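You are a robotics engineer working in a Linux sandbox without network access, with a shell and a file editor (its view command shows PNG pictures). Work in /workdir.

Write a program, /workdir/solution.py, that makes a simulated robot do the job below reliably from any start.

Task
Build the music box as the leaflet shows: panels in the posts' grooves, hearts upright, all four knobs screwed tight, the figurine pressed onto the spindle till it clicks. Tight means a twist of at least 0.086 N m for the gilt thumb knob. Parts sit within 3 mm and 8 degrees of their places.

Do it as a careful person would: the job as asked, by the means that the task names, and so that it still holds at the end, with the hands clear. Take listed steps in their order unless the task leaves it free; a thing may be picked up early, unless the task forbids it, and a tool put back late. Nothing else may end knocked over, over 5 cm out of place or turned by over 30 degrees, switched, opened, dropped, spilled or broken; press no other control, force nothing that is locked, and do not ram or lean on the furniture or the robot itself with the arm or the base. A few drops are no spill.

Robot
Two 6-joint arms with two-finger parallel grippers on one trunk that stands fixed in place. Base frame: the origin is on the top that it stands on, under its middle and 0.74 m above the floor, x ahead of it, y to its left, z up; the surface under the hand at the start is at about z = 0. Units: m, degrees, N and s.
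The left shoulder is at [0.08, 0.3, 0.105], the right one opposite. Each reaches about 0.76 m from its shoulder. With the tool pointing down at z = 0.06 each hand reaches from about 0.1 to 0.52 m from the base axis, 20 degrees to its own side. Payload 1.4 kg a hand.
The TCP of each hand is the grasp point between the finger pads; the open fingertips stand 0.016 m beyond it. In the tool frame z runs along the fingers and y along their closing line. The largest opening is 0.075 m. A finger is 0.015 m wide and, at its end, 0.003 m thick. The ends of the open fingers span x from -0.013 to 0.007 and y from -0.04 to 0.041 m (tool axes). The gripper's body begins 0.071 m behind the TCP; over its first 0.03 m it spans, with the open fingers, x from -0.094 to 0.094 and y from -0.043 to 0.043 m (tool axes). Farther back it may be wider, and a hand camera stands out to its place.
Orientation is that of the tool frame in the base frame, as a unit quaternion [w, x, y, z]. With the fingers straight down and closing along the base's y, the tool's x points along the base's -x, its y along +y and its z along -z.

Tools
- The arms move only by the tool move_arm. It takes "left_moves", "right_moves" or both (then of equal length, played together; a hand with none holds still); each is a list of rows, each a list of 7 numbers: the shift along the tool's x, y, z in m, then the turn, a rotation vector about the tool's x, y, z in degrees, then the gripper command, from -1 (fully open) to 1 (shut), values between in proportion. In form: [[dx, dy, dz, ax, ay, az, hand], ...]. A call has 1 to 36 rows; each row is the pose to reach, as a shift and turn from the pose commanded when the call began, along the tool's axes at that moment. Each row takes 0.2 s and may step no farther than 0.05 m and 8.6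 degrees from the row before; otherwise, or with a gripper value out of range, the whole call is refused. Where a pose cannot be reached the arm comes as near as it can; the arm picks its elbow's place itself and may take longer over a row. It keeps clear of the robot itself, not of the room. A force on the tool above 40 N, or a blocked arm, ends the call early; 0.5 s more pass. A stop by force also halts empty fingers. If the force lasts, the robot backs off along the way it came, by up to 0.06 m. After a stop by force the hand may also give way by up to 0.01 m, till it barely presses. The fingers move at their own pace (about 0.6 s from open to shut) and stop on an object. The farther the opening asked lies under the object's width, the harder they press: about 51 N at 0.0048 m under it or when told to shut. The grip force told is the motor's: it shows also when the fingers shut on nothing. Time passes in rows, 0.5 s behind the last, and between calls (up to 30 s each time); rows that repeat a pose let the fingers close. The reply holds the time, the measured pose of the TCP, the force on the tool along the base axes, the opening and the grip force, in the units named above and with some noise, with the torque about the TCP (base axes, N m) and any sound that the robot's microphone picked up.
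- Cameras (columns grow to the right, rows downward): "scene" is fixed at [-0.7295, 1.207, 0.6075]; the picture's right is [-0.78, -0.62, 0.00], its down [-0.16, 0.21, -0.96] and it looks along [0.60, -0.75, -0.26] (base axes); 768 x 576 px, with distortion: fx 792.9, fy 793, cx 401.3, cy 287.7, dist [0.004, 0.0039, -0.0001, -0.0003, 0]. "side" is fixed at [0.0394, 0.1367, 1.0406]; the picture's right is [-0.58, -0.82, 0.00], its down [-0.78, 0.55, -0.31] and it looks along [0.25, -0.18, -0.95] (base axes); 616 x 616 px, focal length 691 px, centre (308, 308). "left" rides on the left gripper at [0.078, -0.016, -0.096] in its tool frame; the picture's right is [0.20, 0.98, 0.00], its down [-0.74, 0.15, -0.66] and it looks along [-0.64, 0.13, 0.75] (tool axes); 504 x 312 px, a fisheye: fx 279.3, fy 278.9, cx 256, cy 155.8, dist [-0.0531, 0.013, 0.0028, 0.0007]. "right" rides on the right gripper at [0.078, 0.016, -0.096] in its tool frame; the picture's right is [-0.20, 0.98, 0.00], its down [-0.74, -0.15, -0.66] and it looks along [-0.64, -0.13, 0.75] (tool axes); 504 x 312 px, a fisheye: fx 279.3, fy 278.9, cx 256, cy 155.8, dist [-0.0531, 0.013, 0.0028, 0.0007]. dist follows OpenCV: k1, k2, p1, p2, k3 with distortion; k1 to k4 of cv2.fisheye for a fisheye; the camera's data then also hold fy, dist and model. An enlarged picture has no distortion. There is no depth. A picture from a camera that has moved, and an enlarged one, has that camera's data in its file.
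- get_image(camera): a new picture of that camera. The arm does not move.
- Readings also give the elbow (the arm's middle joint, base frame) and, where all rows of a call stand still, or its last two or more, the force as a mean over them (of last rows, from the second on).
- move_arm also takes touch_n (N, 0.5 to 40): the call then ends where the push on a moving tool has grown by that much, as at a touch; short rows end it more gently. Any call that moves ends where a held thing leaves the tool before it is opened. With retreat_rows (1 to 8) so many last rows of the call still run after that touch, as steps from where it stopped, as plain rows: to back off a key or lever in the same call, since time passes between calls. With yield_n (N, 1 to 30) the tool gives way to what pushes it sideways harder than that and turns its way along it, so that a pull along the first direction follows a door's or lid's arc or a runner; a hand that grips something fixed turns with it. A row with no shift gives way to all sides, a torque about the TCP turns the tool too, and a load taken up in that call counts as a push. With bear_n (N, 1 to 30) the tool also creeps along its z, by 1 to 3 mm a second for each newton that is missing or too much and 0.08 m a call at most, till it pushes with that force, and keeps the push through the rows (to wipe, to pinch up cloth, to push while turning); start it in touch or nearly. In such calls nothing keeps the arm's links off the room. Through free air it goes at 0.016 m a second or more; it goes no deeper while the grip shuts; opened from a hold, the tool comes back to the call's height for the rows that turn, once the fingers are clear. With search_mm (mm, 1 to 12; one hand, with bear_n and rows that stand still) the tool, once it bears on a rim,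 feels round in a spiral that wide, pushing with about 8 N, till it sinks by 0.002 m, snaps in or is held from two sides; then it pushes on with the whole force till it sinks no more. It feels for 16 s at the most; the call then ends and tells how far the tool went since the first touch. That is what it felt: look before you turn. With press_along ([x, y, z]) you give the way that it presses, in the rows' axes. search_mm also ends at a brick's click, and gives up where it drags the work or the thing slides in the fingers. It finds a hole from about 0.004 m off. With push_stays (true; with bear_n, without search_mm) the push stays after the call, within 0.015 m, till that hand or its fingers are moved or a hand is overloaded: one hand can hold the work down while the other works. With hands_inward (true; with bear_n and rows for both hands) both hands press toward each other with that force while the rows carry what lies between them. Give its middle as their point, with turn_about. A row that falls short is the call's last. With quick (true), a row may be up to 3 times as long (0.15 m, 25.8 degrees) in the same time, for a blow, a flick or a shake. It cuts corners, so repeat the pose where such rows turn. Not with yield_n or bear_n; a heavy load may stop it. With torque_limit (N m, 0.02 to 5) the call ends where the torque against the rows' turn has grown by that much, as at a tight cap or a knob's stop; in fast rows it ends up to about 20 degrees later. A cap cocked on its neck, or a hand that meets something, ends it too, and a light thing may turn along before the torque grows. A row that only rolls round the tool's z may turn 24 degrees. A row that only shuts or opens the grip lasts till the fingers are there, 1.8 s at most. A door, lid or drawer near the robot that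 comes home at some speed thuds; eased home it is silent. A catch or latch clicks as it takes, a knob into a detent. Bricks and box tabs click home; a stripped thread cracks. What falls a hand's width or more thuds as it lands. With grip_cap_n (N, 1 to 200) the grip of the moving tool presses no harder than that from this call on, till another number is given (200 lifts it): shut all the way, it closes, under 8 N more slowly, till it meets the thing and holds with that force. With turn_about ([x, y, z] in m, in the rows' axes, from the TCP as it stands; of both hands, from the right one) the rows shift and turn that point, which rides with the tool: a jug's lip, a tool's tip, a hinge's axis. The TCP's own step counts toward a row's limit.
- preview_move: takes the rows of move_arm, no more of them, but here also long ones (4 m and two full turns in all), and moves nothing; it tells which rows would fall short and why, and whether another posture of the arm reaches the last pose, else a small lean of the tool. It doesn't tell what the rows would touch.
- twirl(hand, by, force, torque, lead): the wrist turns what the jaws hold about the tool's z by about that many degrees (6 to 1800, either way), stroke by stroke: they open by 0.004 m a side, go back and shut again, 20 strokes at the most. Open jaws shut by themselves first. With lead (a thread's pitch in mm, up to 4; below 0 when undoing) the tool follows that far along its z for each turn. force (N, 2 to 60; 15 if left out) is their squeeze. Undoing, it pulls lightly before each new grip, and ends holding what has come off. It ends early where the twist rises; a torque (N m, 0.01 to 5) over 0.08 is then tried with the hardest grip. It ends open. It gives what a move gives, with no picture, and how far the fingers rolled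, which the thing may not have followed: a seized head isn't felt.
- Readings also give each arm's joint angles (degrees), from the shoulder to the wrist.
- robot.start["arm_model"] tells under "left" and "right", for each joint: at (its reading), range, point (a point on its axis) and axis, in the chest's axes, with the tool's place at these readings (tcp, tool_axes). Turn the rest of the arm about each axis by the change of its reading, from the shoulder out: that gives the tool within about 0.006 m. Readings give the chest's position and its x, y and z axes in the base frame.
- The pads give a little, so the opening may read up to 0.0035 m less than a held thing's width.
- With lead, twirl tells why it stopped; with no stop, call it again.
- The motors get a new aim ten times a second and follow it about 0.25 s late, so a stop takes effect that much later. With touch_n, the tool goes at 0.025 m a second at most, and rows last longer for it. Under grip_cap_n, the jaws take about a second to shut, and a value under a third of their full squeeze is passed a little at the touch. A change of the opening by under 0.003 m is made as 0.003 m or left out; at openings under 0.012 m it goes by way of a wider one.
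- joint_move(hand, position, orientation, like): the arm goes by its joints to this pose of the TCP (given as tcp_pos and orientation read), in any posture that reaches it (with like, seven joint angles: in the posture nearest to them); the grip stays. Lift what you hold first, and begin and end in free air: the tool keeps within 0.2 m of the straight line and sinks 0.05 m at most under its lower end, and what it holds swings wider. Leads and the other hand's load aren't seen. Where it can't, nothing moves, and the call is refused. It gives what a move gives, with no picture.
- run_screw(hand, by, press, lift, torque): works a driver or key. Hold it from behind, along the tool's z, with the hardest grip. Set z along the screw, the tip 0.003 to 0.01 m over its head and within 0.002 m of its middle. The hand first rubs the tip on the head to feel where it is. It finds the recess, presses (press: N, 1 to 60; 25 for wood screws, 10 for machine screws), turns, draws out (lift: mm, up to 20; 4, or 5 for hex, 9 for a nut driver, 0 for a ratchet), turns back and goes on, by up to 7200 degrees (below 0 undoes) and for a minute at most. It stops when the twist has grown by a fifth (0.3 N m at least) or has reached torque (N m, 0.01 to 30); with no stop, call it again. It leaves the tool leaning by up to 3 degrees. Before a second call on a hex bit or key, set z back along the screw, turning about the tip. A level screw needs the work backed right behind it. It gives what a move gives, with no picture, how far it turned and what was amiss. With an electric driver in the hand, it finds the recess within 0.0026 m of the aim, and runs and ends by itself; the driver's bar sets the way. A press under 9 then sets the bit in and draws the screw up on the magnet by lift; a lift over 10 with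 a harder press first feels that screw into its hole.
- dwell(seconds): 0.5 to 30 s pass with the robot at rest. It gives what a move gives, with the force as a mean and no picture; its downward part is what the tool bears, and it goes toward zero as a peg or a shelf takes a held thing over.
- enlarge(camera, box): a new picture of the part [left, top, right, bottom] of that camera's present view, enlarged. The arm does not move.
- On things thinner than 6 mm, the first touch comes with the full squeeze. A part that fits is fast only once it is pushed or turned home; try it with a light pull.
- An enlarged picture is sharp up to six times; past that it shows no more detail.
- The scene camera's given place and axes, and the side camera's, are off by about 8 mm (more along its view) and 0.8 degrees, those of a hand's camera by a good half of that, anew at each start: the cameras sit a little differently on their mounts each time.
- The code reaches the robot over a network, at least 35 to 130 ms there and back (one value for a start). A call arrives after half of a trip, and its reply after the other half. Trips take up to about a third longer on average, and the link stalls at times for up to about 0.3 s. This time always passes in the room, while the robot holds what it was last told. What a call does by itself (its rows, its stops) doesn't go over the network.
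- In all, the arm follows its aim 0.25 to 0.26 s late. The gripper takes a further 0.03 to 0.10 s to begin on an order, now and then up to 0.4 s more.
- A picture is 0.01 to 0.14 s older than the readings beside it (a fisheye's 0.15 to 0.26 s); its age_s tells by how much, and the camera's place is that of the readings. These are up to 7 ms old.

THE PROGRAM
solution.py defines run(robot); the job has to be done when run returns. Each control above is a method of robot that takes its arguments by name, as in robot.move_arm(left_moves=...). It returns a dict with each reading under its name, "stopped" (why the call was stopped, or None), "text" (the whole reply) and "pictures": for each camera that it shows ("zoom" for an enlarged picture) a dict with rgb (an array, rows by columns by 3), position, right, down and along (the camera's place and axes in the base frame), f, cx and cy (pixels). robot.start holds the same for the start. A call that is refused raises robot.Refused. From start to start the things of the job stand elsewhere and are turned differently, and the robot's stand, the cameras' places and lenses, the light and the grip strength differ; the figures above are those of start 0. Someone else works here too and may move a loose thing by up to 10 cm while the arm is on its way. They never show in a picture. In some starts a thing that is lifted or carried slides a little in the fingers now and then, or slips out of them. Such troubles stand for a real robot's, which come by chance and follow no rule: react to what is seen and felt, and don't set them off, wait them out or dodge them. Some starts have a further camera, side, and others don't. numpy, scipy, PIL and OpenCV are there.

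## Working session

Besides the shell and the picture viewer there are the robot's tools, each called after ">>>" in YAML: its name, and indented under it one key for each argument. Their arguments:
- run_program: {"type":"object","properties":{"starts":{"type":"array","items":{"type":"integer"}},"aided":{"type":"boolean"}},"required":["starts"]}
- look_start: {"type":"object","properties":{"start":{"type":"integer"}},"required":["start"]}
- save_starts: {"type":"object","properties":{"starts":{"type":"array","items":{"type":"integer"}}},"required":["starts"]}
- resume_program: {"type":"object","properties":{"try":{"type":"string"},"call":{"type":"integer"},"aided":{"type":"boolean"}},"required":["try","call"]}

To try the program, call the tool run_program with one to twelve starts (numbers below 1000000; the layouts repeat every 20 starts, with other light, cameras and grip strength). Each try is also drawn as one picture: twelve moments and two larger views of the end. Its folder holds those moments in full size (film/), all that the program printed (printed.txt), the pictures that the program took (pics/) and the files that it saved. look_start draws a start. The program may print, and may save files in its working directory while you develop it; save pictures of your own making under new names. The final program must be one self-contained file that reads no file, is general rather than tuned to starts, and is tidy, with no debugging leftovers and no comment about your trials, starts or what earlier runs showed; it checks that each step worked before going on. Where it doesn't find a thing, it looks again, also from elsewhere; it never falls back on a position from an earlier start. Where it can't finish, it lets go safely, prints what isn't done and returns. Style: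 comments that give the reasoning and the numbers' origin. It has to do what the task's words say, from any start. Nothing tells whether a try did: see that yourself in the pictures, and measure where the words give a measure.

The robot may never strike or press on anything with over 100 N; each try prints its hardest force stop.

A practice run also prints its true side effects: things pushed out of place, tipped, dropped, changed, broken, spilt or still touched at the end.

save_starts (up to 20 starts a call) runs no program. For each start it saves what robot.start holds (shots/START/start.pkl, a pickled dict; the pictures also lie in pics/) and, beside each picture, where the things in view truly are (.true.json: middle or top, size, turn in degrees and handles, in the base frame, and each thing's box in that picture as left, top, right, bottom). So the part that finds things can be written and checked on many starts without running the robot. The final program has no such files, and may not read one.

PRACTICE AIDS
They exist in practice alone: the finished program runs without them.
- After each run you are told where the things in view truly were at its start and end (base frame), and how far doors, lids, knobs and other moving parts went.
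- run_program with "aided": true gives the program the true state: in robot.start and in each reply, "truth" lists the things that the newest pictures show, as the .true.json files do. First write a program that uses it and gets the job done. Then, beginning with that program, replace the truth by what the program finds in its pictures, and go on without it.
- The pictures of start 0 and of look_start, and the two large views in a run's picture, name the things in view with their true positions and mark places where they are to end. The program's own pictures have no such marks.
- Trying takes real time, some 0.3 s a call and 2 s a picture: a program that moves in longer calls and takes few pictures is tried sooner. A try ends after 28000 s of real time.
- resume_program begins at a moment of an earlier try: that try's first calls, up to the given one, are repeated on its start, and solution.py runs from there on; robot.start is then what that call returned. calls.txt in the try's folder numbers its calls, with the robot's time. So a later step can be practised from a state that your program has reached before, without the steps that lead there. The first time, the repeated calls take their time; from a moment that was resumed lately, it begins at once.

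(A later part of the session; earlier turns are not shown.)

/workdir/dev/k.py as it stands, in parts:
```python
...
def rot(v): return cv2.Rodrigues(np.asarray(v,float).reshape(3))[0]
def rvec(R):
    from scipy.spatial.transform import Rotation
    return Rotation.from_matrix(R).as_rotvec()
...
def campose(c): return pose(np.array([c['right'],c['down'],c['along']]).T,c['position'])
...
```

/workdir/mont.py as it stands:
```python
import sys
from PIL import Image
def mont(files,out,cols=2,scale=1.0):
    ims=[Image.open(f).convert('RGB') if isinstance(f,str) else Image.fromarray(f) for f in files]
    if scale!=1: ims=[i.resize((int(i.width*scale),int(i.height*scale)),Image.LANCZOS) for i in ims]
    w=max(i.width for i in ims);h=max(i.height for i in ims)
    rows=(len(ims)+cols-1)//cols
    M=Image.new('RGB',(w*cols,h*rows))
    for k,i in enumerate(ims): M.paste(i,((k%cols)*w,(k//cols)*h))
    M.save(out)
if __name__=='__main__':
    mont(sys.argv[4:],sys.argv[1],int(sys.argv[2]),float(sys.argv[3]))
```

>>> run_program:
  starts: [0,1]

```text
start 0: the program ran to its end; ended at 378 s after 326 calls; force stops 0; side effects: none; picture: runs/004_start0/film.png
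truly, at the start (base frame, m): musical movement middle [0.437, 0.118, 0.054], turned 177.0 degrees; grooved corner post middle [0.384, 0.07, 0.043], turned -78.0 degrees; grooved corner post middle [0.429, -0.099, 0.043], turned -157.0 degrees; grooved corner post middle [0.158, -0.073, 0.025], turned -150.0 degrees; grooved corner post middle [0.152, -0.03, 0.025], turned -102.0 degrees; long striped panel middle [0.42, 0.24, 0.041], turned -90.0 degrees; long striped panel middle [0.36, 0.24, 0.041], turned -90.0 degrees; short striped panel middle [0.3, 0.24, 0.041], turned -90.0 degrees; short striped panel middle [0.24, 0.24, 0.041], turned -90.0 degrees; music box deck middle [0.385, -0.295, 0.027], turned -90.0 degrees; gilt thumb knob middle [0.27, -0.22, 0.028], turned -90.0 degrees; gilt thumb knob middle [0.27, -0.275, 0.028], turned -90.0 degrees; gilt thumb knob middle [0.27, -0.33, 0.028], turned -90.0 degrees; gilt thumb knob middle [0.27, -0.385, 0.028], turned -90.0 degrees; turntable figurine middle [0.476, -0.295, 0.034], turned 154.0 degrees; pink baby t-shirt middle [0.268, 0.476, 0.034], its own corners (two of the hem, then the upper outer ends) [[0.22, 0.437, 0.002], [0.251, 0.454, 0.002], [0.348, 0.425, 0.006], [0.231, 0.566, 0.001]], the middle of its top edge [0.348, 0.519, 0.008], 23% lying open
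truly, at the end (base frame, m): musical movement middle [0.437, 0.118, 0.054], turned 177.0 degrees; grooved corner post middle [0.384, 0.07, 0.043], turned -78.0 degrees; grooved corner post middle [0.429, -0.099, 0.043], turned -157.0 degrees; grooved corner post middle [0.158, -0.073, 0.025], turned -150.0 degrees; grooved corner post middle [0.152, -0.03, 0.025], turned -102.0 degrees; long striped panel middle [0.42, 0.24, 0.041], turned -90.0 degrees; long striped panel middle [0.36, 0.24, 0.041], turned -90.0 degrees; short striped panel middle [0.3, 0.24, 0.041], turned -90.0 degrees; short striped panel middle [0.24, 0.24, 0.041], turned -90.0 degrees; music box deck middle [0.385, -0.295, 0.027], turned -90.0 degrees; gilt thumb knob middle [0.27, -0.22, 0.028], turned -90.0 degrees; gilt thumb knob middle [0.27, -0.275, 0.028], turned -90.0 degrees; gilt thumb knob middle [0.27, -0.33, 0.028], turned -90.0 degrees; gilt thumb knob middle [0.27, -0.385, 0.028], turned -90.0 degrees; turntable figurine middle [0.476, -0.295, 0.034], turned 154.0 degrees; pink baby t-shirt middle [0.268, 0.476, 0.034], its own corners (two of the hem, then the upper outer ends) [[0.22, 0.437, 0.002], [0.251, 0.454, 0.002], [0.348, 0.425, 0.006], [0.231, 0.566, 0.001]], the middle of its top edge [0.348, 0.519, 0.008], 23% lying open
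146.0 [ 0.1 -2.5 -0.3] t147.6 [ 0.2 -2.4 -0.2] [ 0.  -0.8  1.1 -0.7  0.7  0.5]
[-1, 0, 0] t148.5 [ 1.2 -2.3  0. ] t150.1 [ 1.2 -2.2  0. ] [-0.1 -0.6  0.8 -0.7  0.7  0.5]
[-1, 0, 0] t151.0 [ 2.1 -2.   0.1] t152.6 [ 2.1 -2.   0.1] [-0.2 -0.4  0.5 -0.6  0.7  0.4]
[0, 1, 0] t153.5 [ 2.  -2.6 -0.2] t155.1 [ 2.  -2.4 -0.1] [-0.2 -0.5  0.7 -0.7  0.7  0.2]
[0, 1, 0] t156.0 [ 1.9 -3.3 -0.1] t157.6 [ 1.9 -3.1  0. ] [-0.3 -0.6  0.7 -0.7  0.6  0.1]
[0, 1, 0] t158.5 [ 1.8 -4.1  0. ] t160.1 [ 1.8 -4.   0.1] [-0.4 -0.8  0.9 -0.7  0.6  0.1]
[0, -1, 0] t161.0 [ 1.7 -3.   0.2] t162.6 [ 1.7 -2.9  0.2] [-0.2 -0.6  0.6 -0.7  0.6  0.1]
[0, -1, 0] t163.5 [ 1.8 -1.9  0.3] t165.1 [ 1.8 -1.8  0.4] [-0.1 -0.5  0.5 -0.7  0.6  0.2]
[0, -1, 0] t166.0 [ 1.9 -1.   0.4] t167.6 [ 1.9 -1.   0.4] [-0.1 -0.4  0.3 -0.6  0.6  0.4]
[0, 0, 1] t168.5 [ 1.9 -0.9 -0.6] t170.1 [ 1.9 -0.9 -0.5] [-0.1 -0.3  0.6 -0.9  0.6  0.4]
[0, 0, 1] t171.0 [ 1.3 -1.4 -1.5] t172.6 [ 1.2 -1.4 -1.4] [-0.1 -0.3  0.7 -0.8  0.6  0.4]
[0, 0, 1] t173.6 [ 0.6 -1.8 -2.1] t175.2 [ 0.6 -1.7 -2. ] [-0.1 -0.4  1.  -0.8  0.6  0.4]
[0, 0, -1] t176.1 [ 0.7 -1.7 -1. ] t177.7 [ 0.7 -1.6 -0.9] [-0.1 -0.3  0.6 -0.6  0.6  0.4]
[0, 0, -1] t178.6 [ 0.7 -1.5  0.1] t180.2 [ 0.8 -1.5  0.1] [ 0.  -0.3  0.4 -0.4  0.6  0.4]
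[0, 0, -1] t181.1 [ 0.8 -1.4  1.1] t182.7 [ 0.8 -1.4  1. ] [ 0.  -0.3  0.1 -0.1  0.6  0.4]
left go t189.3 [-4.5  2.7  1.4] [-0.2 -0.9  0.6  0.4 -1.5 -1.2]
    t190.4 [-4.2  2.4  1.6] [-0.1 -0.8  0.5  0.4 -1.  -0.5]
    t191.6 [-4.1  2.3  1.7] [-0.1 -0.8  0.5  0.4 -1.  -0.5]
    t192.7 [-4.1  2.2  1.7] [-0.1 -0.8  0.5  0.4 -1.  -0.5]
    t193.8 [-4.1  2.2  1.9] [-0.1 -0.8  0.4  0.4 -1.  -0.5]
    t194.8 [-4.1  2.2  2. ] [-0.1 -0.8  0.4  0.4 -1.  -0.5]
left go t197.6 [-2.3 -1.3  1.9] [ 0.3 -1.2  1.  -0.8  0.4  2.1]
    t198.7 [-1.7 -0.1  1.4] [ 0.2 -1.   0.9 -0.7  0.4  0.7]
    t199.8 [-1.7 -0.1  1.4] [ 0.2 -1.   0.9 -0.7  0.4  0.7]
    t200.9 [-1.6 -0.1  1.4] [ 0.2 -1.   0.9 -0.6  0.4  0.7]
    t202.0 [-1.5 -0.1  1.5] [ 0.2 -1.   0.9 -0.6  0.4  0.7]
    t203.1 [-1.5 -0.1  1.5] [ 0.2 -1.   0.9 -0.6  0.4  0.7]
left go t207.1 [-1.7  1.9  1.5] [ 0.2  0.3 -0.6  0.8  0.9 -1. ]
    t208.2 [-1.2  1.4  1.5] [ 0.2  0.3 -0.6  0.7  0.7 -0.7]
    t209.3 [-1.3  1.4  1.4] [ 0.2  0.3 -0.6  0.7  0.6 -0.6]
    t210.4 [-1.3  1.5  1.3] [ 0.2  0.3 -0.5  0.7  0.6 -0.6]
    t211.5 [-1.3  1.5  1.3] [ 0.2  0.3 -0.5  0.7  0.6 -0.6]
    t212.6 [-1.4  1.5  1.2] [ 0.2  0.3 -0.5  0.7  0.6 -0.6]
base t329.9 [-0.2  2.8  0.3] [-0.2 -1.   1.1 -0.7  0.7  0.8]

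start 1: the program ran to its end; ended at 378 s after 326 calls; force stops 0; side effects: none; picture: runs/004_start1/film.png
truly, at the start (base frame, m): musical movement middle [0.332, -0.09, 0.054], turned -167.0 degrees; grooved corner post middle [0.456, 0.174, 0.043], turned -148.0 degrees; grooved corner post middle [0.49, 0.007, 0.043], turned 72.0 degrees; grooved corner post middle [0.197, 0.039, 0.043], turned -90.0 degrees; grooved corner post middle [0.193, 0.003, 0.043], turned 171.0 degrees; long striped panel middle [0.42, 0.34, 0.041], turned -90.0 degrees; long striped panel middle [0.36, 0.34, 0.041], turned -90.0 degrees; short striped panel middle [0.3, 0.34, 0.041], turned -90.0 degrees; short striped panel middle [0.24, 0.34, 0.041], turned -90.0 degrees; music box deck middle [0.42, -0.322, 0.027], turned -24.0 degrees; gilt thumb knob middle [0.27, -0.12, 0.028], turned -90.0 degrees; gilt thumb knob middle [0.27, -0.175, 0.028], turned -90.0 degrees; gilt thumb knob middle [0.27, -0.23, 0.028], turned -90.0 degrees; gilt thumb knob middle [0.27, -0.285, 0.028], turned -90.0 degrees; turntable figurine middle [0.302, -0.34, 0.034], turned 11.0 degrees; rose-print napkin middle [0.29, -0.523, 0.018], its own corners [[0.259, -0.455, 0.001], [0.165, -0.549, 0.003], [0.4, -0.551, 0.001], [0.365, -0.447, 0.002]], 27% lying open
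truly, at the end (base frame, m): musical movement middle [0.332, -0.09, 0.054], turned -167.0 degrees; grooved corner post middle [0.456, 0.174, 0.043], turned -148.0 degrees; grooved corner post middle [0.49, 0.007, 0.043], turned 72.0 degrees; grooved corner post middle [0.197, 0.039, 0.043], turned -90.0 degrees; grooved corner post middle [0.193, 0.003, 0.043], turned 171.0 degrees; long striped panel middle [0.42, 0.34, 0.041], turned -90.0 degrees; long striped panel middle [0.36, 0.34, 0.041], turned -90.0 degrees; short striped panel middle [0.3, 0.34, 0.041], turned -90.0 degrees; short striped panel middle [0.24, 0.34, 0.041], turned -90.0 degrees; music box deck middle [0.42, -0.322, 0.027], turned -24.0 degrees; gilt thumb knob middle [0.27, -0.12, 0.028], turned -90.0 degrees; gilt thumb knob middle [0.27, -0.175, 0.028], turned -90.0 degrees; gilt thumb knob middle [0.27, -0.23, 0.028], turned -90.0 degrees; gilt thumb knob middle [0.27, -0.285, 0.028], turned -90.0 degrees; turntable figurine middle [0.302, -0.34, 0.034], turned 11.0 degrees; rose-print napkin middle [0.29, -0.523, 0.018], its own corners [[0.259, -0.455, 0.001], [0.165, -0.549, 0.003], [0.4, -0.551, 0.001], [0.365, -0.447, 0.002]], 27% lying open
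145.8 [ 0.9 -2.6  1.2] t147.4 [ 0.8 -2.7  1.3] [-0.1 -0.6  0.5 -0.3  0.8  0.4]
[-1, 0, 0] t148.3 [ 1.4 -2.1  1.3] t149.9 [ 1.4 -2.1  1.3] [-0.1 -0.4  0.3 -0.3  0.8  0.4]
[-1, 0, 0] t150.8 [ 2.4 -2.   1.3] t152.4 [ 2.4 -2.   1.3] [-0.1 -0.2  0.  -0.2  0.8  0.3]
[0, 1, 0] t153.3 [ 2.4 -2.8  1.4] t154.9 [ 2.4 -2.7  1.4] [-0.2 -0.3  0.1 -0.3  0.8  0.1]
[0, 1, 0] t155.8 [ 2.3 -3.   1.3] t157.4 [ 2.3 -2.8  1.3] [-0.2 -0.3  0.1 -0.3  0.8 -0. ]
[0, 1, 0] t158.3 [ 2.3 -3.8  1.4] t159.9 [ 2.4 -3.6  1.5] [-0.4 -0.5  0.3 -0.3  0.8 -0.1]
[0, -1, 0] t160.8 [ 2.4 -2.6  1.5] t162.4 [ 2.4 -2.5  1.6] [-0.2 -0.3  0.1 -0.3  0.8 -0. ]
[0, -1, 0] t163.3 [ 2.4 -1.5  1.5] t164.9 [ 2.4 -1.6  1.4] [-0.1 -0.2 -0.  -0.3  0.8  0.1]
[0, -1, 0] t165.8 [ 2.4 -0.6  1.4] t167.4 [ 2.4 -0.6  1.4] [ 0.1 -0.1 -0.3 -0.2  0.8  0.3]
[0, 0, 1] t168.3 [ 2.5 -0.8  0.4] t169.9 [ 2.5 -0.8  0.5] [ 0.  -0.1 -0.  -0.5  0.7  0.3]
[0, 0, 1] t170.8 [ 2.5 -0.9 -0.5] t172.4 [ 2.5 -0.9 -0.5] [ 0.  -0.1  0.2 -0.6  0.7  0.3]
[0, 0, 1] t173.3 [ 1.8 -1.2 -1.5] t174.9 [ 1.7 -1.2 -1.4] [ 0.  -0.2  0.5 -0.6  0.7  0.3]
[0, 0, -1] t175.8 [ 1.6 -0.9 -0.4] t177.4 [ 1.7 -1.  -0.4] [ 0.  -0.1  0.2 -0.4  0.7  0.3]
[0, 0, -1] t178.3 [ 1.8 -1.1  0.6] t179.9 [ 1.8 -1.1  0.6] [ 0.  -0.1 -0.  -0.2  0.7  0.3]
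[0, 0, -1] t180.8 [ 1.8 -1.1  1.6] t182.4 [ 1.8 -1.1  1.6] [ 0.  -0.1 -0.3  0.1  0.7  0.3]
left go t189.1 [-6.6  5.2 -2.1] [ 0.  -1.1  1.7  0.1 -1.3 -1.1]
    t190.2 [-6.2  4.7 -2.3] [ 0.2 -0.9  1.6  0.1 -0.8 -0.6]
    t191.3 [-6.1  4.3 -2.5] [ 0.2 -0.9  1.6  0.1 -0.8 -0.5]
    t192.4 [-6.   4.2 -2.4] [ 0.2 -0.9  1.6  0.1 -0.8 -0.5]
    t193.5 [-6.   4.1 -2.3] [ 0.2 -0.9  1.6  0.1 -0.8 -0.5]
    t194.6 [-5.9  4.  -2.3] [ 0.2 -0.9  1.5  0.1 -0.8 -0.5]
left go t197.3 [-1.8 -2.7  2.3] [ 0.4 -1.3  1.  -1.1  0.2  2.4]
    t198.4 [-1.5 -1.2  2.2] [ 0.3 -1.3  1.  -1.   0.2  1. ]
    t199.5 [-1.4 -1.2  2.2] [ 0.3 -1.3  1.  -1.   0.2  1. ]
    t200.6 [-1.4 -1.2  2.2] [ 0.3 -1.3  1.  -1.   0.2  1. ]
    t201.7 [-1.4 -1.2  2.2] [ 0.3 -1.3  1.  -1.   0.2  1. ]
    t202.8 [-1.3 -1.2  2.2] [ 0.3 -1.3  1.  -1.   0.2  1. ]
left go t206.7 [-3.   1.9  2.3] [ 0.4  0.4 -0.9  1.3  1.  -1.4]
    t207.8 [-1.8  0.9  1.5] [ 0.4  0.4 -0.7  0.9  0.7 -0.6]
    t208.9 [-1.8  0.9  1.4] [ 0.4  0.4 -0.6  0.9  0.7 -0.6]
    t210.0 [-1.9  0.9  1.3] [ 0.4  0.4 -0.6  0.9  0.7 -0.6]
    t211.1 [-1.9  0.9  1.3] [ 0.3  0.4 -0.6  0.9  0.6 -0.6]
    t212.2 [-1.9  0.9  1.2] [ 0.3  0.4 -0.6  0.9  0.6 -0.6]
base t329.4 [-0.2  5.1  0.7] [-0.6 -1.3  1.4 -0.7  0.7  0.9]
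```

```bash
cd /workdir; ls -d runs/*; cat runs/*4_start0/printed.txt; ls -l --time-style=full-iso runs/00[45]*/solution.py runs/00[45]*/log.pkl
```

```text
runs/002_start0
runs/003_start0
runs/004_start0
runs/004_start1
right go t3.2 [-4.1  4.1  0.3] [ 0.2  0.7 -1.1  2.2 -1.3 -1.5]
    t4.2 [0.1 2.7 2.1] [ 0.2  0.6 -1.1  1.  -0.8 -0.8]
    t5.3 [-0.   2.7  2. ] [ 0.2  0.6 -1.   1.  -0.8 -0.8]
    t6.5 [-0.1  2.6  1.9] [ 0.2  0.6 -1.   1.  -0.8 -0.8]
    t7.5 [-0.2  2.6  1.8] [ 0.2  0.6 -1.   1.  -0.7 -0.8]
    t8.7 [-0.2  2.6  1.7] [ 0.2  0.6 -1.   1.  -0.7 -0.8]
right go t10.4 [ 3.4  1.6 -2.4] [-0.6 -0.4  0.8 -1.8 -1.2 -1.2]
    t11.5 [-1.4 -0.5 -2.3] [-0.5 -0.4  0.8 -0.4 -0.8 -0.7]
    t12.6 [-1.3 -0.4 -2.2] [-0.5 -0.4  0.7 -0.4 -0.8 -0.7]
    t13.7 [-1.2 -0.4 -2.1] [-0.5 -0.4  0.7 -0.4 -0.8 -0.7]
    t14.8 [-1.1 -0.3 -2.1] [-0.5 -0.4  0.7 -0.4 -0.8 -0.7]
    t15.9 [-1.  -0.3 -2. ] [-0.5 -0.4  0.7 -0.4 -0.8 -0.7]
right go t21.7 [ 1.2 -4.  -0.4] [-0.2 -0.8  1.2 -0.8  0.7  1.3]
    t22.8 [ 1.3 -3.3 -0.6] [-0.2 -0.8  1.2 -0.8  0.5  0.7]
    t23.9 [ 1.3 -3.2 -0.6] [-0.2 -0.8  1.1 -0.8  0.5  0.7]
    t25.0 [ 1.3 -3.1 -0.5] [-0.2 -0.8  1.1 -0.8  0.5  0.7]
    t26.1 [ 1.3 -3.  -0.4] [-0.2 -0.8  1.1 -0.8  0.5  0.7]
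    t27.2 [ 1.3 -2.9 -0.4] [-0.2 -0.8  1.1 -0.8  0.5  0.7]
base t137.6 [ 0.4 -3.1 -1.3] [-0.3 -0.9  1.4 -1.   0.7  0.7]
[1, 0, 0] t138.4 [-0.6 -3.3 -1.2] t140.0 [-0.5 -3.2 -1.1] [-0.2 -1.1  1.6 -1.   0.7  0.7]
[1, 0, 0] t140.9 [-0.8 -2.9 -1. ] t142.5 [-0.8 -2.9 -0.9] [-0.1 -1.   1.4 -0.9  0.7  0.6]
[1, 0, 0] t143.4 [-0.7 -3.  -0.6] t145.1 [-0.8 -2.8 -0.5] [ 0.  -1.   1.3 -0.9  0.8  0.6]
[-1, 0, 0] t146.0 [ 0.1 -2.5 -0.3] t147.6 [ 0.2 -2.4 -0.2] [ 0.  -0.8  1.1 -0.7  0.7  0.5]
[-1, 0, 0] t148.5 [ 1.2 -2.3  0. ] t150.1 [ 1.2 -2.2  0. ] [-0.1 -0.6  0.8 -0.7  0.7  0.5]
[-1, 0, 0] t151.0 [ 2.1 -2.   0.1] t152.6 [ 2.1 -2.   0.1] [-0.2 -0.4  0.5 -0.6  0.7  0.4]
[0, 1, 0] t153.5 [ 2.  -2.6 -0.2] t155.1 [ 2.  -2.4 -0.1] [-0.2 -0.5  0.7 -0.7  0.7  0.2]
[0, 1, 0] t156.0 [ 1.9 -3.3 -0.1] t157.6 [ 1.9 -3.1  0. ] [-0.3 -0.6  0.7 -0.7  0.6  0.1]
[0, 1, 0] t158.5 [ 1.8 -4.1  0. ] t160.1 [ 1.8 -4.   0.1] [-0.4 -0.8  0.9 -0.7  0.6  0.1]
[0, -1, 0] t161.0 [ 1.7 -3.   0.2] t162.6 [ 1.7 -2.9  0.2] [-0.2 -0.6  0.6 -0.7  0.6  0.1]
[0, -1, 0] t163.5 [ 1.8 -1.9  0.3] t165.1 [ 1.8 -1.8  0.4] [-0.1 -0.5  0.5 -0.7  0.6  0.2]
[0, -1, 0] t166.0 [ 1.9 -1.   0.4] t167.6 [ 1.9 -1.   0.4] [-0.1 -0.4  0.3 -0.6  0.6  0.4]
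[0, 0, 1] t168.5 [ 1.9 -0.9 -0.6] t170.1 [ 1.9 -0.9 -0.5] [-0.1 -0.3  0.6 -0.9  0.6  0.4]
[0, 0, 1] t171.0 [ 1.3 -1.4 -1.5] t172.6 [ 1.2 -1.4 -1.4] [-0.1 -0.3  0.7 -0.8  0.6  0.4]
[0, 0, 1] t173.6 [ 0.6 -1.8 -2.1] t175.2 [ 0.6 -1.7 -2. ] [-0.1 -0.4  1.  -0.8  0.6  0.4]
[0, 0, -1] t176.1 [ 0.7 -1.7 -1. ] t177.7 [ 0.7 -1.6 -0.9] [-0.1 -0.3  0.6 -0.6  0.6  0.4]
[0, 0, -1] t178.6 [ 0.7 -1.5  0.1] t180.2 [ 0.8 -1.5  0.1] [ 0.  -0.3  0.4 -0.4  0.6  0.4]
[0, 0, -1] t181.1 [ 0.8 -1.4  1.1] t182.7 [ 0.8 -1.4  1. ] [ 0.  -0.3  0.1 -0.1  0.6  0.4]
left go t189.3 [-4.5  2.7  1.4] [-0.2 -0.9  0.6  0.4 -1.5 -1.2]
    t190.4 [-4.2  2.4  1.6] [-0.1 -0.8  0.5  0.4 -1.  -0.5]
    t191.6 [-4.1  2.3  1.7] [-0.1 -0.8  0.5  0.4 -1.  -0.5]
    t192.7 [-4.1  2.2  1.7] [-0.1 -0.8  0.5  0.4 -1.  -0.5]
    t193.8 [-4.1  2.2  1.9] [-0.1 -0.8  0.4  0.4 -1.  -0.5]
    t194.8 [-4.1  2.2  2. ] [-0.1 -0.8  0.4  0.4 -1.  -0.5]
left go t197.6 [-2.3 -1.3  1.9] [ 0.3 -1.2  1.  -0.8  0.4  2.1]
    t198.7 [-1.7 -0.1  1.4] [ 0.2 -1.   0.9 -0.7  0.4  0.7]
    t199.8 [-1.7 -0.1  1.4] [ 0.2 -1.   0.9 -0.7  0.4  0.7]
    t200.9 [-1.6 -0.1  1.4] [ 0.2 -1.   0.9 -0.6  0.4  0.7]
    t202.0 [-1.5 -0.1  1.5] [ 0.2 -1.   0.9 -0.6  0.4  0.7]
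    t203.1 [-1.5 -0.1  1.5] [ 0.2 -1.   0.9 -0.6  0.4  0.7]
left go t207.1 [-1.7  1.9  1.5] [ 0.2  0.3 -0.6  0.8  0.9 -1. ]
    t208.2 [-1.2  1.4  1.5] [ 0.2  0.3 -0.6  0.7  0.7 -0.7]
    t209.3 [-1.3  1.4  1.4] [ 0.2  0.3 -0.6  0.7  0.6 -0.6]
    t210.4 [-1.3  1.5  1.3] [ 0.2  0.3 -0.5  0.7  0.6 -0.6]
    t211.5 [-1.3  1.5  1.3] [ 0.2  0.3 -0.5  0.7  0.6 -0.6]
    t212.6 [-1.4  1.5  1.2] [ 0.2  0.3 -0.5  0.7  0.6 -0.6]
base t329.9 [-0.2  2.8  0.3] [-0.2 -1.   1.1 -0.7  0.7  0.8]
-rw-r--r-- 1 agent agent 64216046 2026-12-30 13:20:45.176357516 +0000 runs/004_start0/log.pkl
-rw-r--r-- 1 agent agent     2562 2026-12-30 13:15:40.656906763 +0000 runs/004_start0/solution.py
-rw-r--r-- 1 agent agent 64215900 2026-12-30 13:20:45.380357523 +0000 runs/004_start1/log.pkl
-rw-r--r-- 1 agent agent     2562 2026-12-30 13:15:40.449559095 +0000 runs/004_start1/solution.py
```

```bash
cd /workdir; df -h /workdir | tail -1
cat > dev/t1.py <<'EOF'
import sys,pickle;sys.path.insert(0,'/workdir/dev');sys.path.insert(0,'/workdir')
from k import *
from mont import mont
L=pickle.load(open('/workdir/runs/004_start0/log.pkl','rb'));L1=pickle.load(open('/workdir/runs/004_start1/log.pkl','rb'))
mont([L[i][3]['rgb'] for i in (0,3,7,45)]+[L1[i][3]['rgb'] for i in (1,9,44,50)],'/workdir/v/a.png',4)
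print({a:b for a,b in L[0][3].items() if a!='rgb'})
# rectify the side zoom on the mat plane
import json
from PIL import Image
st=pickle.load(open('/workdir/shots/15/start.pkl','rb'))
EOF
python3 dev/t1.py
```

```text
/dev/vda        252G  1.7G   80G   3% /
{'position': array([ 0.2094, -0.2758,  0.1849]), 'right': array([0.5434, 0.8292, 0.1309]), 'down': array([ 0.1771, -0.2657,  0.9477]), 'along': array([ 0.8206, -0.4917, -0.2913]), 'f': 325.9, 'cx': 251.8, 'cy': 344.6, 'age_s': 0.21}
```

View /workdir/v/a.png

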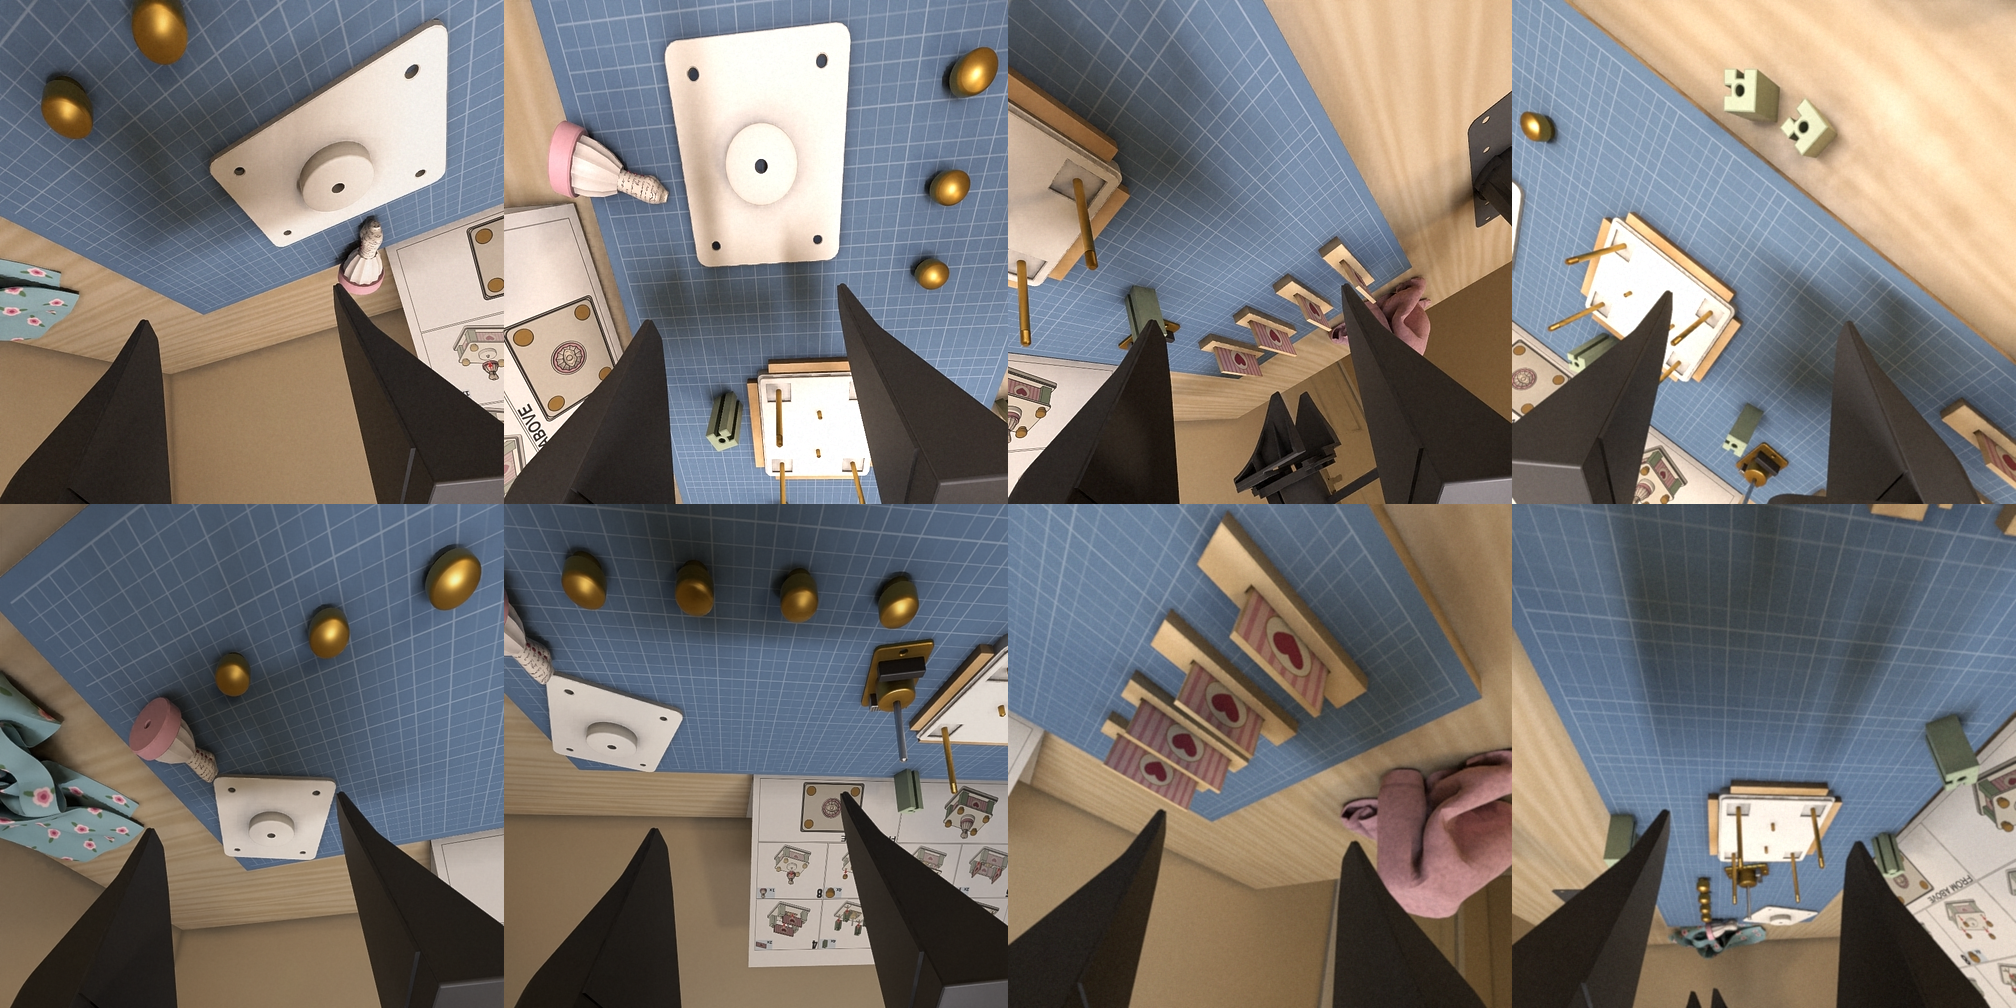

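```bash
cd /workdir; cat > dev/g.py <<'EOF'
from k import *
MAT_Z=0.018
def mat_mask(rgb):
    f=cv2.GaussianBlur(rgb.astype(np.float32),(0,0),1.0)+4
    r,g,b=f[...,0],f[...,1],f[...,2]
    return ((b>1.10*r)&(b>1.03*g)&(b>35)).astype(np.uint8)
def ridges(rgb,mask,sigma=1.1):
    img=np.log(rgb[...,:2].astype(np.float32).sum(2)+10)
    g=cv2.GaussianBlur(img,(0,0),sigma)
    k1=np.array([[-.5,0,.5]],np.float32);k2=np.array([[1,-2,1]],np.float32)
    gx=cv2.filter2D(g,-1,k1);gy=cv2.filter2D(g,-1,k1.T)
    xx=cv2.filter2D(g,-1,k2);yy=cv2.filter2D(g,-1,k2.T);xy=cv2.filter2D(gx,-1,k1.T)
    root=np.sqrt((xx-yy)**2+4*xy**2);lam=(xx+yy-root)/2;other=(xx+yy+root)/2
    ang=0.5*np.arctan2(2*xy,xx-yy)+np.pi/2
    nx,ny=np.cos(ang),np.sin(ang)
    t=-(gx*nx+gy*ny)/np.minimum(lam,-1e-9)
    ok=(mask>0)&(lam<-0.004)&(np.abs(other)<0.4*-lam)&(np.abs(t*nx)<0.55)&(np.abs(t*ny)<0.55)
    ok[:3]=ok[-3:]=False;ok[:,:3]=ok[:,-3:]=False
    v,u=np.nonzero(ok)
    return np.c_[u+(t*nx)[ok],v+(t*ny)[ok]].astype(float),np.c_[nx[ok],ny[ok]].astype(float),-lam[ok].astype(float)
def rays(c,uv): return np.c_[(uv[:,0]+0.5-c['cx'])/c['f'],(uv[:,1]+0.5-c['cy'])/c['f'],np.ones(len(uv))]
def grid_rot(c,C):
    mask=cv2.erode(mat_mask(c['rgb']),np.ones((5,5),np.uint8))
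    uv,n,w=ridges(c['rgb'],mask)
    d=rays(c,uv);N=np.cross(d,np.c_[-n[:,1],n[:,0],0*w]);N/=np.linalg.norm(N,axis=1)[:,None]
    R=C[:3,:3].copy()
    for s in (0.15,0.1,0.07,0.05,0.035,0.025,0.025,0.025):
        Nw=N@R.T;ax=(np.abs(Nw[:,1])<np.abs(Nw[:,0])).astype(int)   # line runs along this axis
        e=Nw[np.arange(len(w)),ax];J=np.cross(Nw,np.eye(3)[ax])
        ww=np.minimum(w,0.03)/(1+(e/s)**2)**2
        R=rot(-np.linalg.solve(J.T@(J*ww[:,None])+1e-4*np.eye(3),J.T@(ww*e)))@R
    keep=np.abs(e)<0.12
    return R,d[keep],1-ax[keep],w[keep],uv[keep]
if __name__=='__main__':
    import pickle,sys;sys.path.insert(0,'/workdir')
    import time
    L=pickle.load(open('/workdir/runs/004_start0/log.pkl','rb'))
    ims=[]
    for i in (3,45):
        c=L[i][3];C=campose(c);t=time.time()
        R,d,ax,w,uv=grid_rot(c,C);print(time.time()-t,len(w),rvec(R@C[:3,:3].T)/D)
        dw=d@R.T;h=C[2,3]-MAT_Z
        for a in (0,1):
            m=(ax==a)&(dw[:,2]<-0.5);u=dw[m,a]/-dw[m,2]
            hs=h*np.linspace(0.75,1.25,501);F=np.abs((w[m]*np.exp(2j*np.pi*hs[:,None]*u/0.01)).sum(1))/w[m].sum()
            print(a,h,hs[F.argmax()],F.max())
        # rectified picture
        hh=hs[F.argmax()];X,Y=np.meshgrid(np.arange(0.12,0.54,0.0005),np.arange(-0.5,0.1,0.0005),indexing='ij')
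        P=(np.stack([X-C[0,3],Y-C[1,3],0*X-hh],-1))@R
        ims.append(cv2.remap(c['rgb'],(P[...,0]/P[...,2]*c['f']+c['cx']-.5).astype('f'),(P[...,1]/P[...,2]*c['f']+c['cy']-.5).astype('f'),cv2.INTER_CUBIC))
    from mont import mont;mont(ims,'/workdir/v/a.png',1)
EOF
python3 dev/g.py
```

```text
0.05387306213378906 11409 [-4.3755  3.816   3.1635]
0 0.2473 0.23641879999999998 0.35074905323634625
1 0.2473 0.2435905 0.5416755269854894
0.01727128028869629 9805 [-1.8318 -1.6128 -0.4635]
0 0.2483 0.2689089 0.28769824093023505
1 0.2483 0.2612116 0.7327237442476893
```

View /workdir/v/a.png

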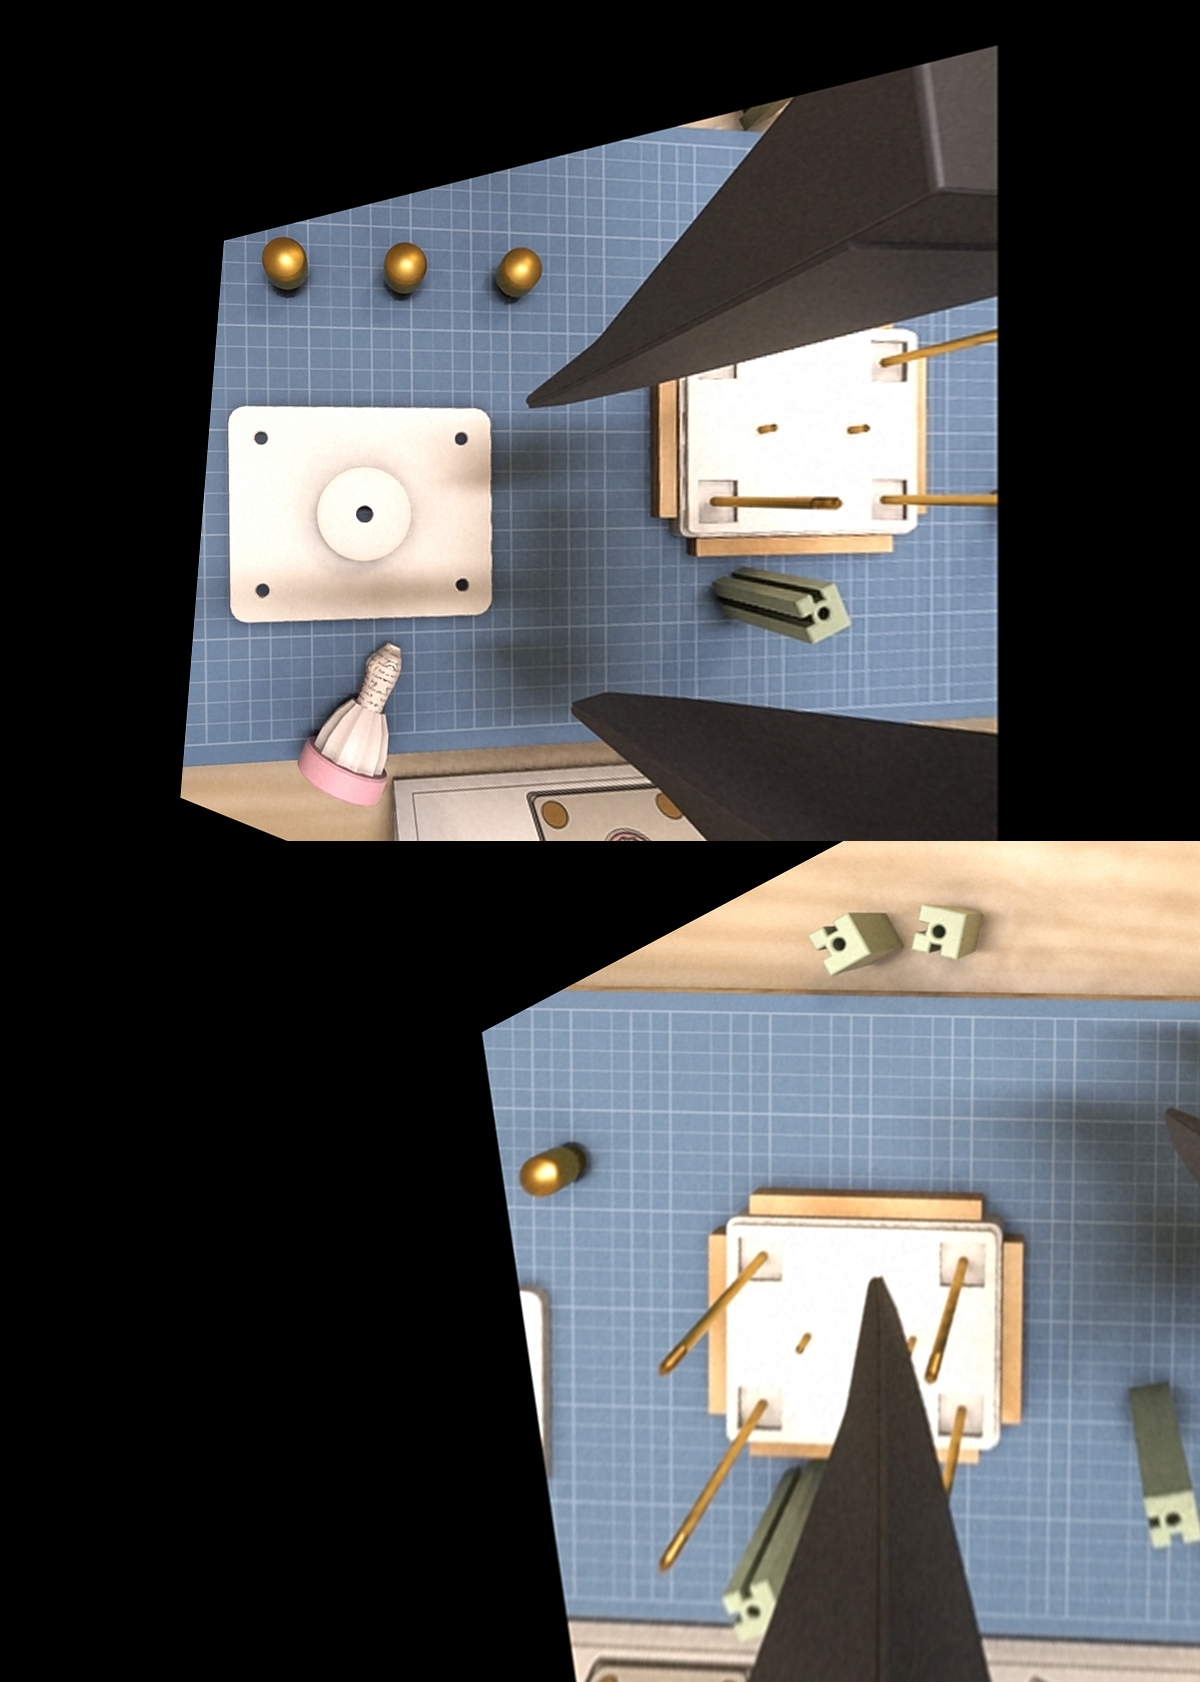

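```bash
cd /workdir; cat > dev/t2.py <<'EOF'
from g import *
import pickle,sys;sys.path.insert(0,'/workdir')
def pieces(c,R,d,ax,w,uv):
    lab=np.zeros(len(w),int);base=0
    for a in (0,1):
        m=ax==a;im=np.zeros(c['rgb'].shape[:2],np.uint8);p=np.round(uv[m]).astype(int);im[p[:,1],p[:,0]]=1
        n,l=cv2.connectedComponents(im);lab[m]=l[p[:,1],p[:,0]]+base;base+=n
    cnt=np.bincount(lab);ok=cnt[lab]>=6
    d,ax,w,lab=d[ok],ax[ok],w[ok],np.unique(lab[ok],return_inverse=True)[1]
    d=d/np.linalg.norm(d,axis=1)[:,None];i=np.arange(len(w))
    for it in range(6):
        dw=d@R.T;a=dw[i,ax];z=-dw[:,2];ang=np.arctan2(a,z);n=(np.eye(3)[ax]*z[:,None]+np.array([0,0,1])*a[:,None])/(a*a+z*z)[:,None]
        J=np.cross(dw,n);mean=lambda x:(np.bincount(lab,x)/np.bincount(lab))[lab]
        s=np.hypot(a,z)*c['f'];e=(ang-mean(ang))*s;J=(J-np.stack([mean(J[:,k]) for k in range(3)],1))*s[:,None]
        ww=np.minimum(w,.03)/(1+mean(e*e)/0.2**2)**2
        R=rot(-np.linalg.solve(J.T@(J*ww[:,None]),J.T@(ww*e)))@R
    return R
if __name__=='__main__':
  L=pickle.load(open('/workdir/runs/004_start0/log.pkl','rb'))
  ims=[]
  for i in (3,45,46,47,5,6):
    c=L[i][3];C=campose(c)
    R,d,ax,w,uv=grid_rot(c,C);R=pieces(c,R,d,ax,w,uv);print(len(w),rvec(R@C[:3,:3].T)/D)
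    dw=d@R.T;h=C[2,3]-MAT_Z;H=[]
    for a in (0,1):
        m=(ax==a)&(dw[:,2]<-0.5);u=dw[m,a]/-dw[m,2]
        hs=h*np.linspace(0.75,1.25,501);F=np.abs((w[m]*np.exp(2j*np.pi*hs[:,None]*u/0.01)).sum(1))/w[m].sum()
        print(a,h,hs[F.argmax()],F.max());H.append(hs[F.argmax()])
    hh=H[1];X,Y=np.meshgrid(np.arange(0.14,0.54,0.0006),np.arange(-0.55,0.42,0.0006),indexing='ij')
    P=(np.stack([X-C[0,3],Y-C[1,3],0*X-hh],-1))@R;P[...,2]=np.maximum(P[...,2],1e-3)
    if i in(3,45,47):ims.append(cv2.remap(c['rgb'],(P[...,0]/P[...,2]*c['f']+c['cx']-.5).astype('f'),(P[...,1]/P[...,2]*c['f']+c['cy']-.5).astype('f'),cv2.INTER_CUBIC))
  from mont import mont;mont(ims,'/workdir/v/a.png',1)
EOF
cd dev; python3 t2.py
```

```text
11409 [0.7682 3.2875 2.8408]
0 0.2473 0.2401283 0.9548202956998532
1 0.2473 0.24111749999999998 0.9341921072473325
9805 [-2.5118 -0.2405  0.4659]
0 0.2483 0.2651844 0.8109950012670737
1 0.2483 0.258232 0.6367056516298446
9009 [-3.7942 -2.1472  0.1689]
0 0.1885 0.19227 0.9373218779947275
1 0.1885 0.190385 0.850255683084932
9377 [-2.9314 -0.0662  0.5835]
0 0.2235 0.24138 0.8376330635170384
1 0.2235 0.23556900000000003 0.6267552550849113
9638 [-0.8303  2.3074  3.5628]
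0 0.2248 0.2205288 0.978058364831323
1 0.2248 0.22142799999999999 0.9593772127345288
12886 [-0.1753  3.7852  3.5694]
0 0.2156 0.2173248 0.9446536196104137
1 0.2156 0.21452200000000002 0.9190474337264429
```

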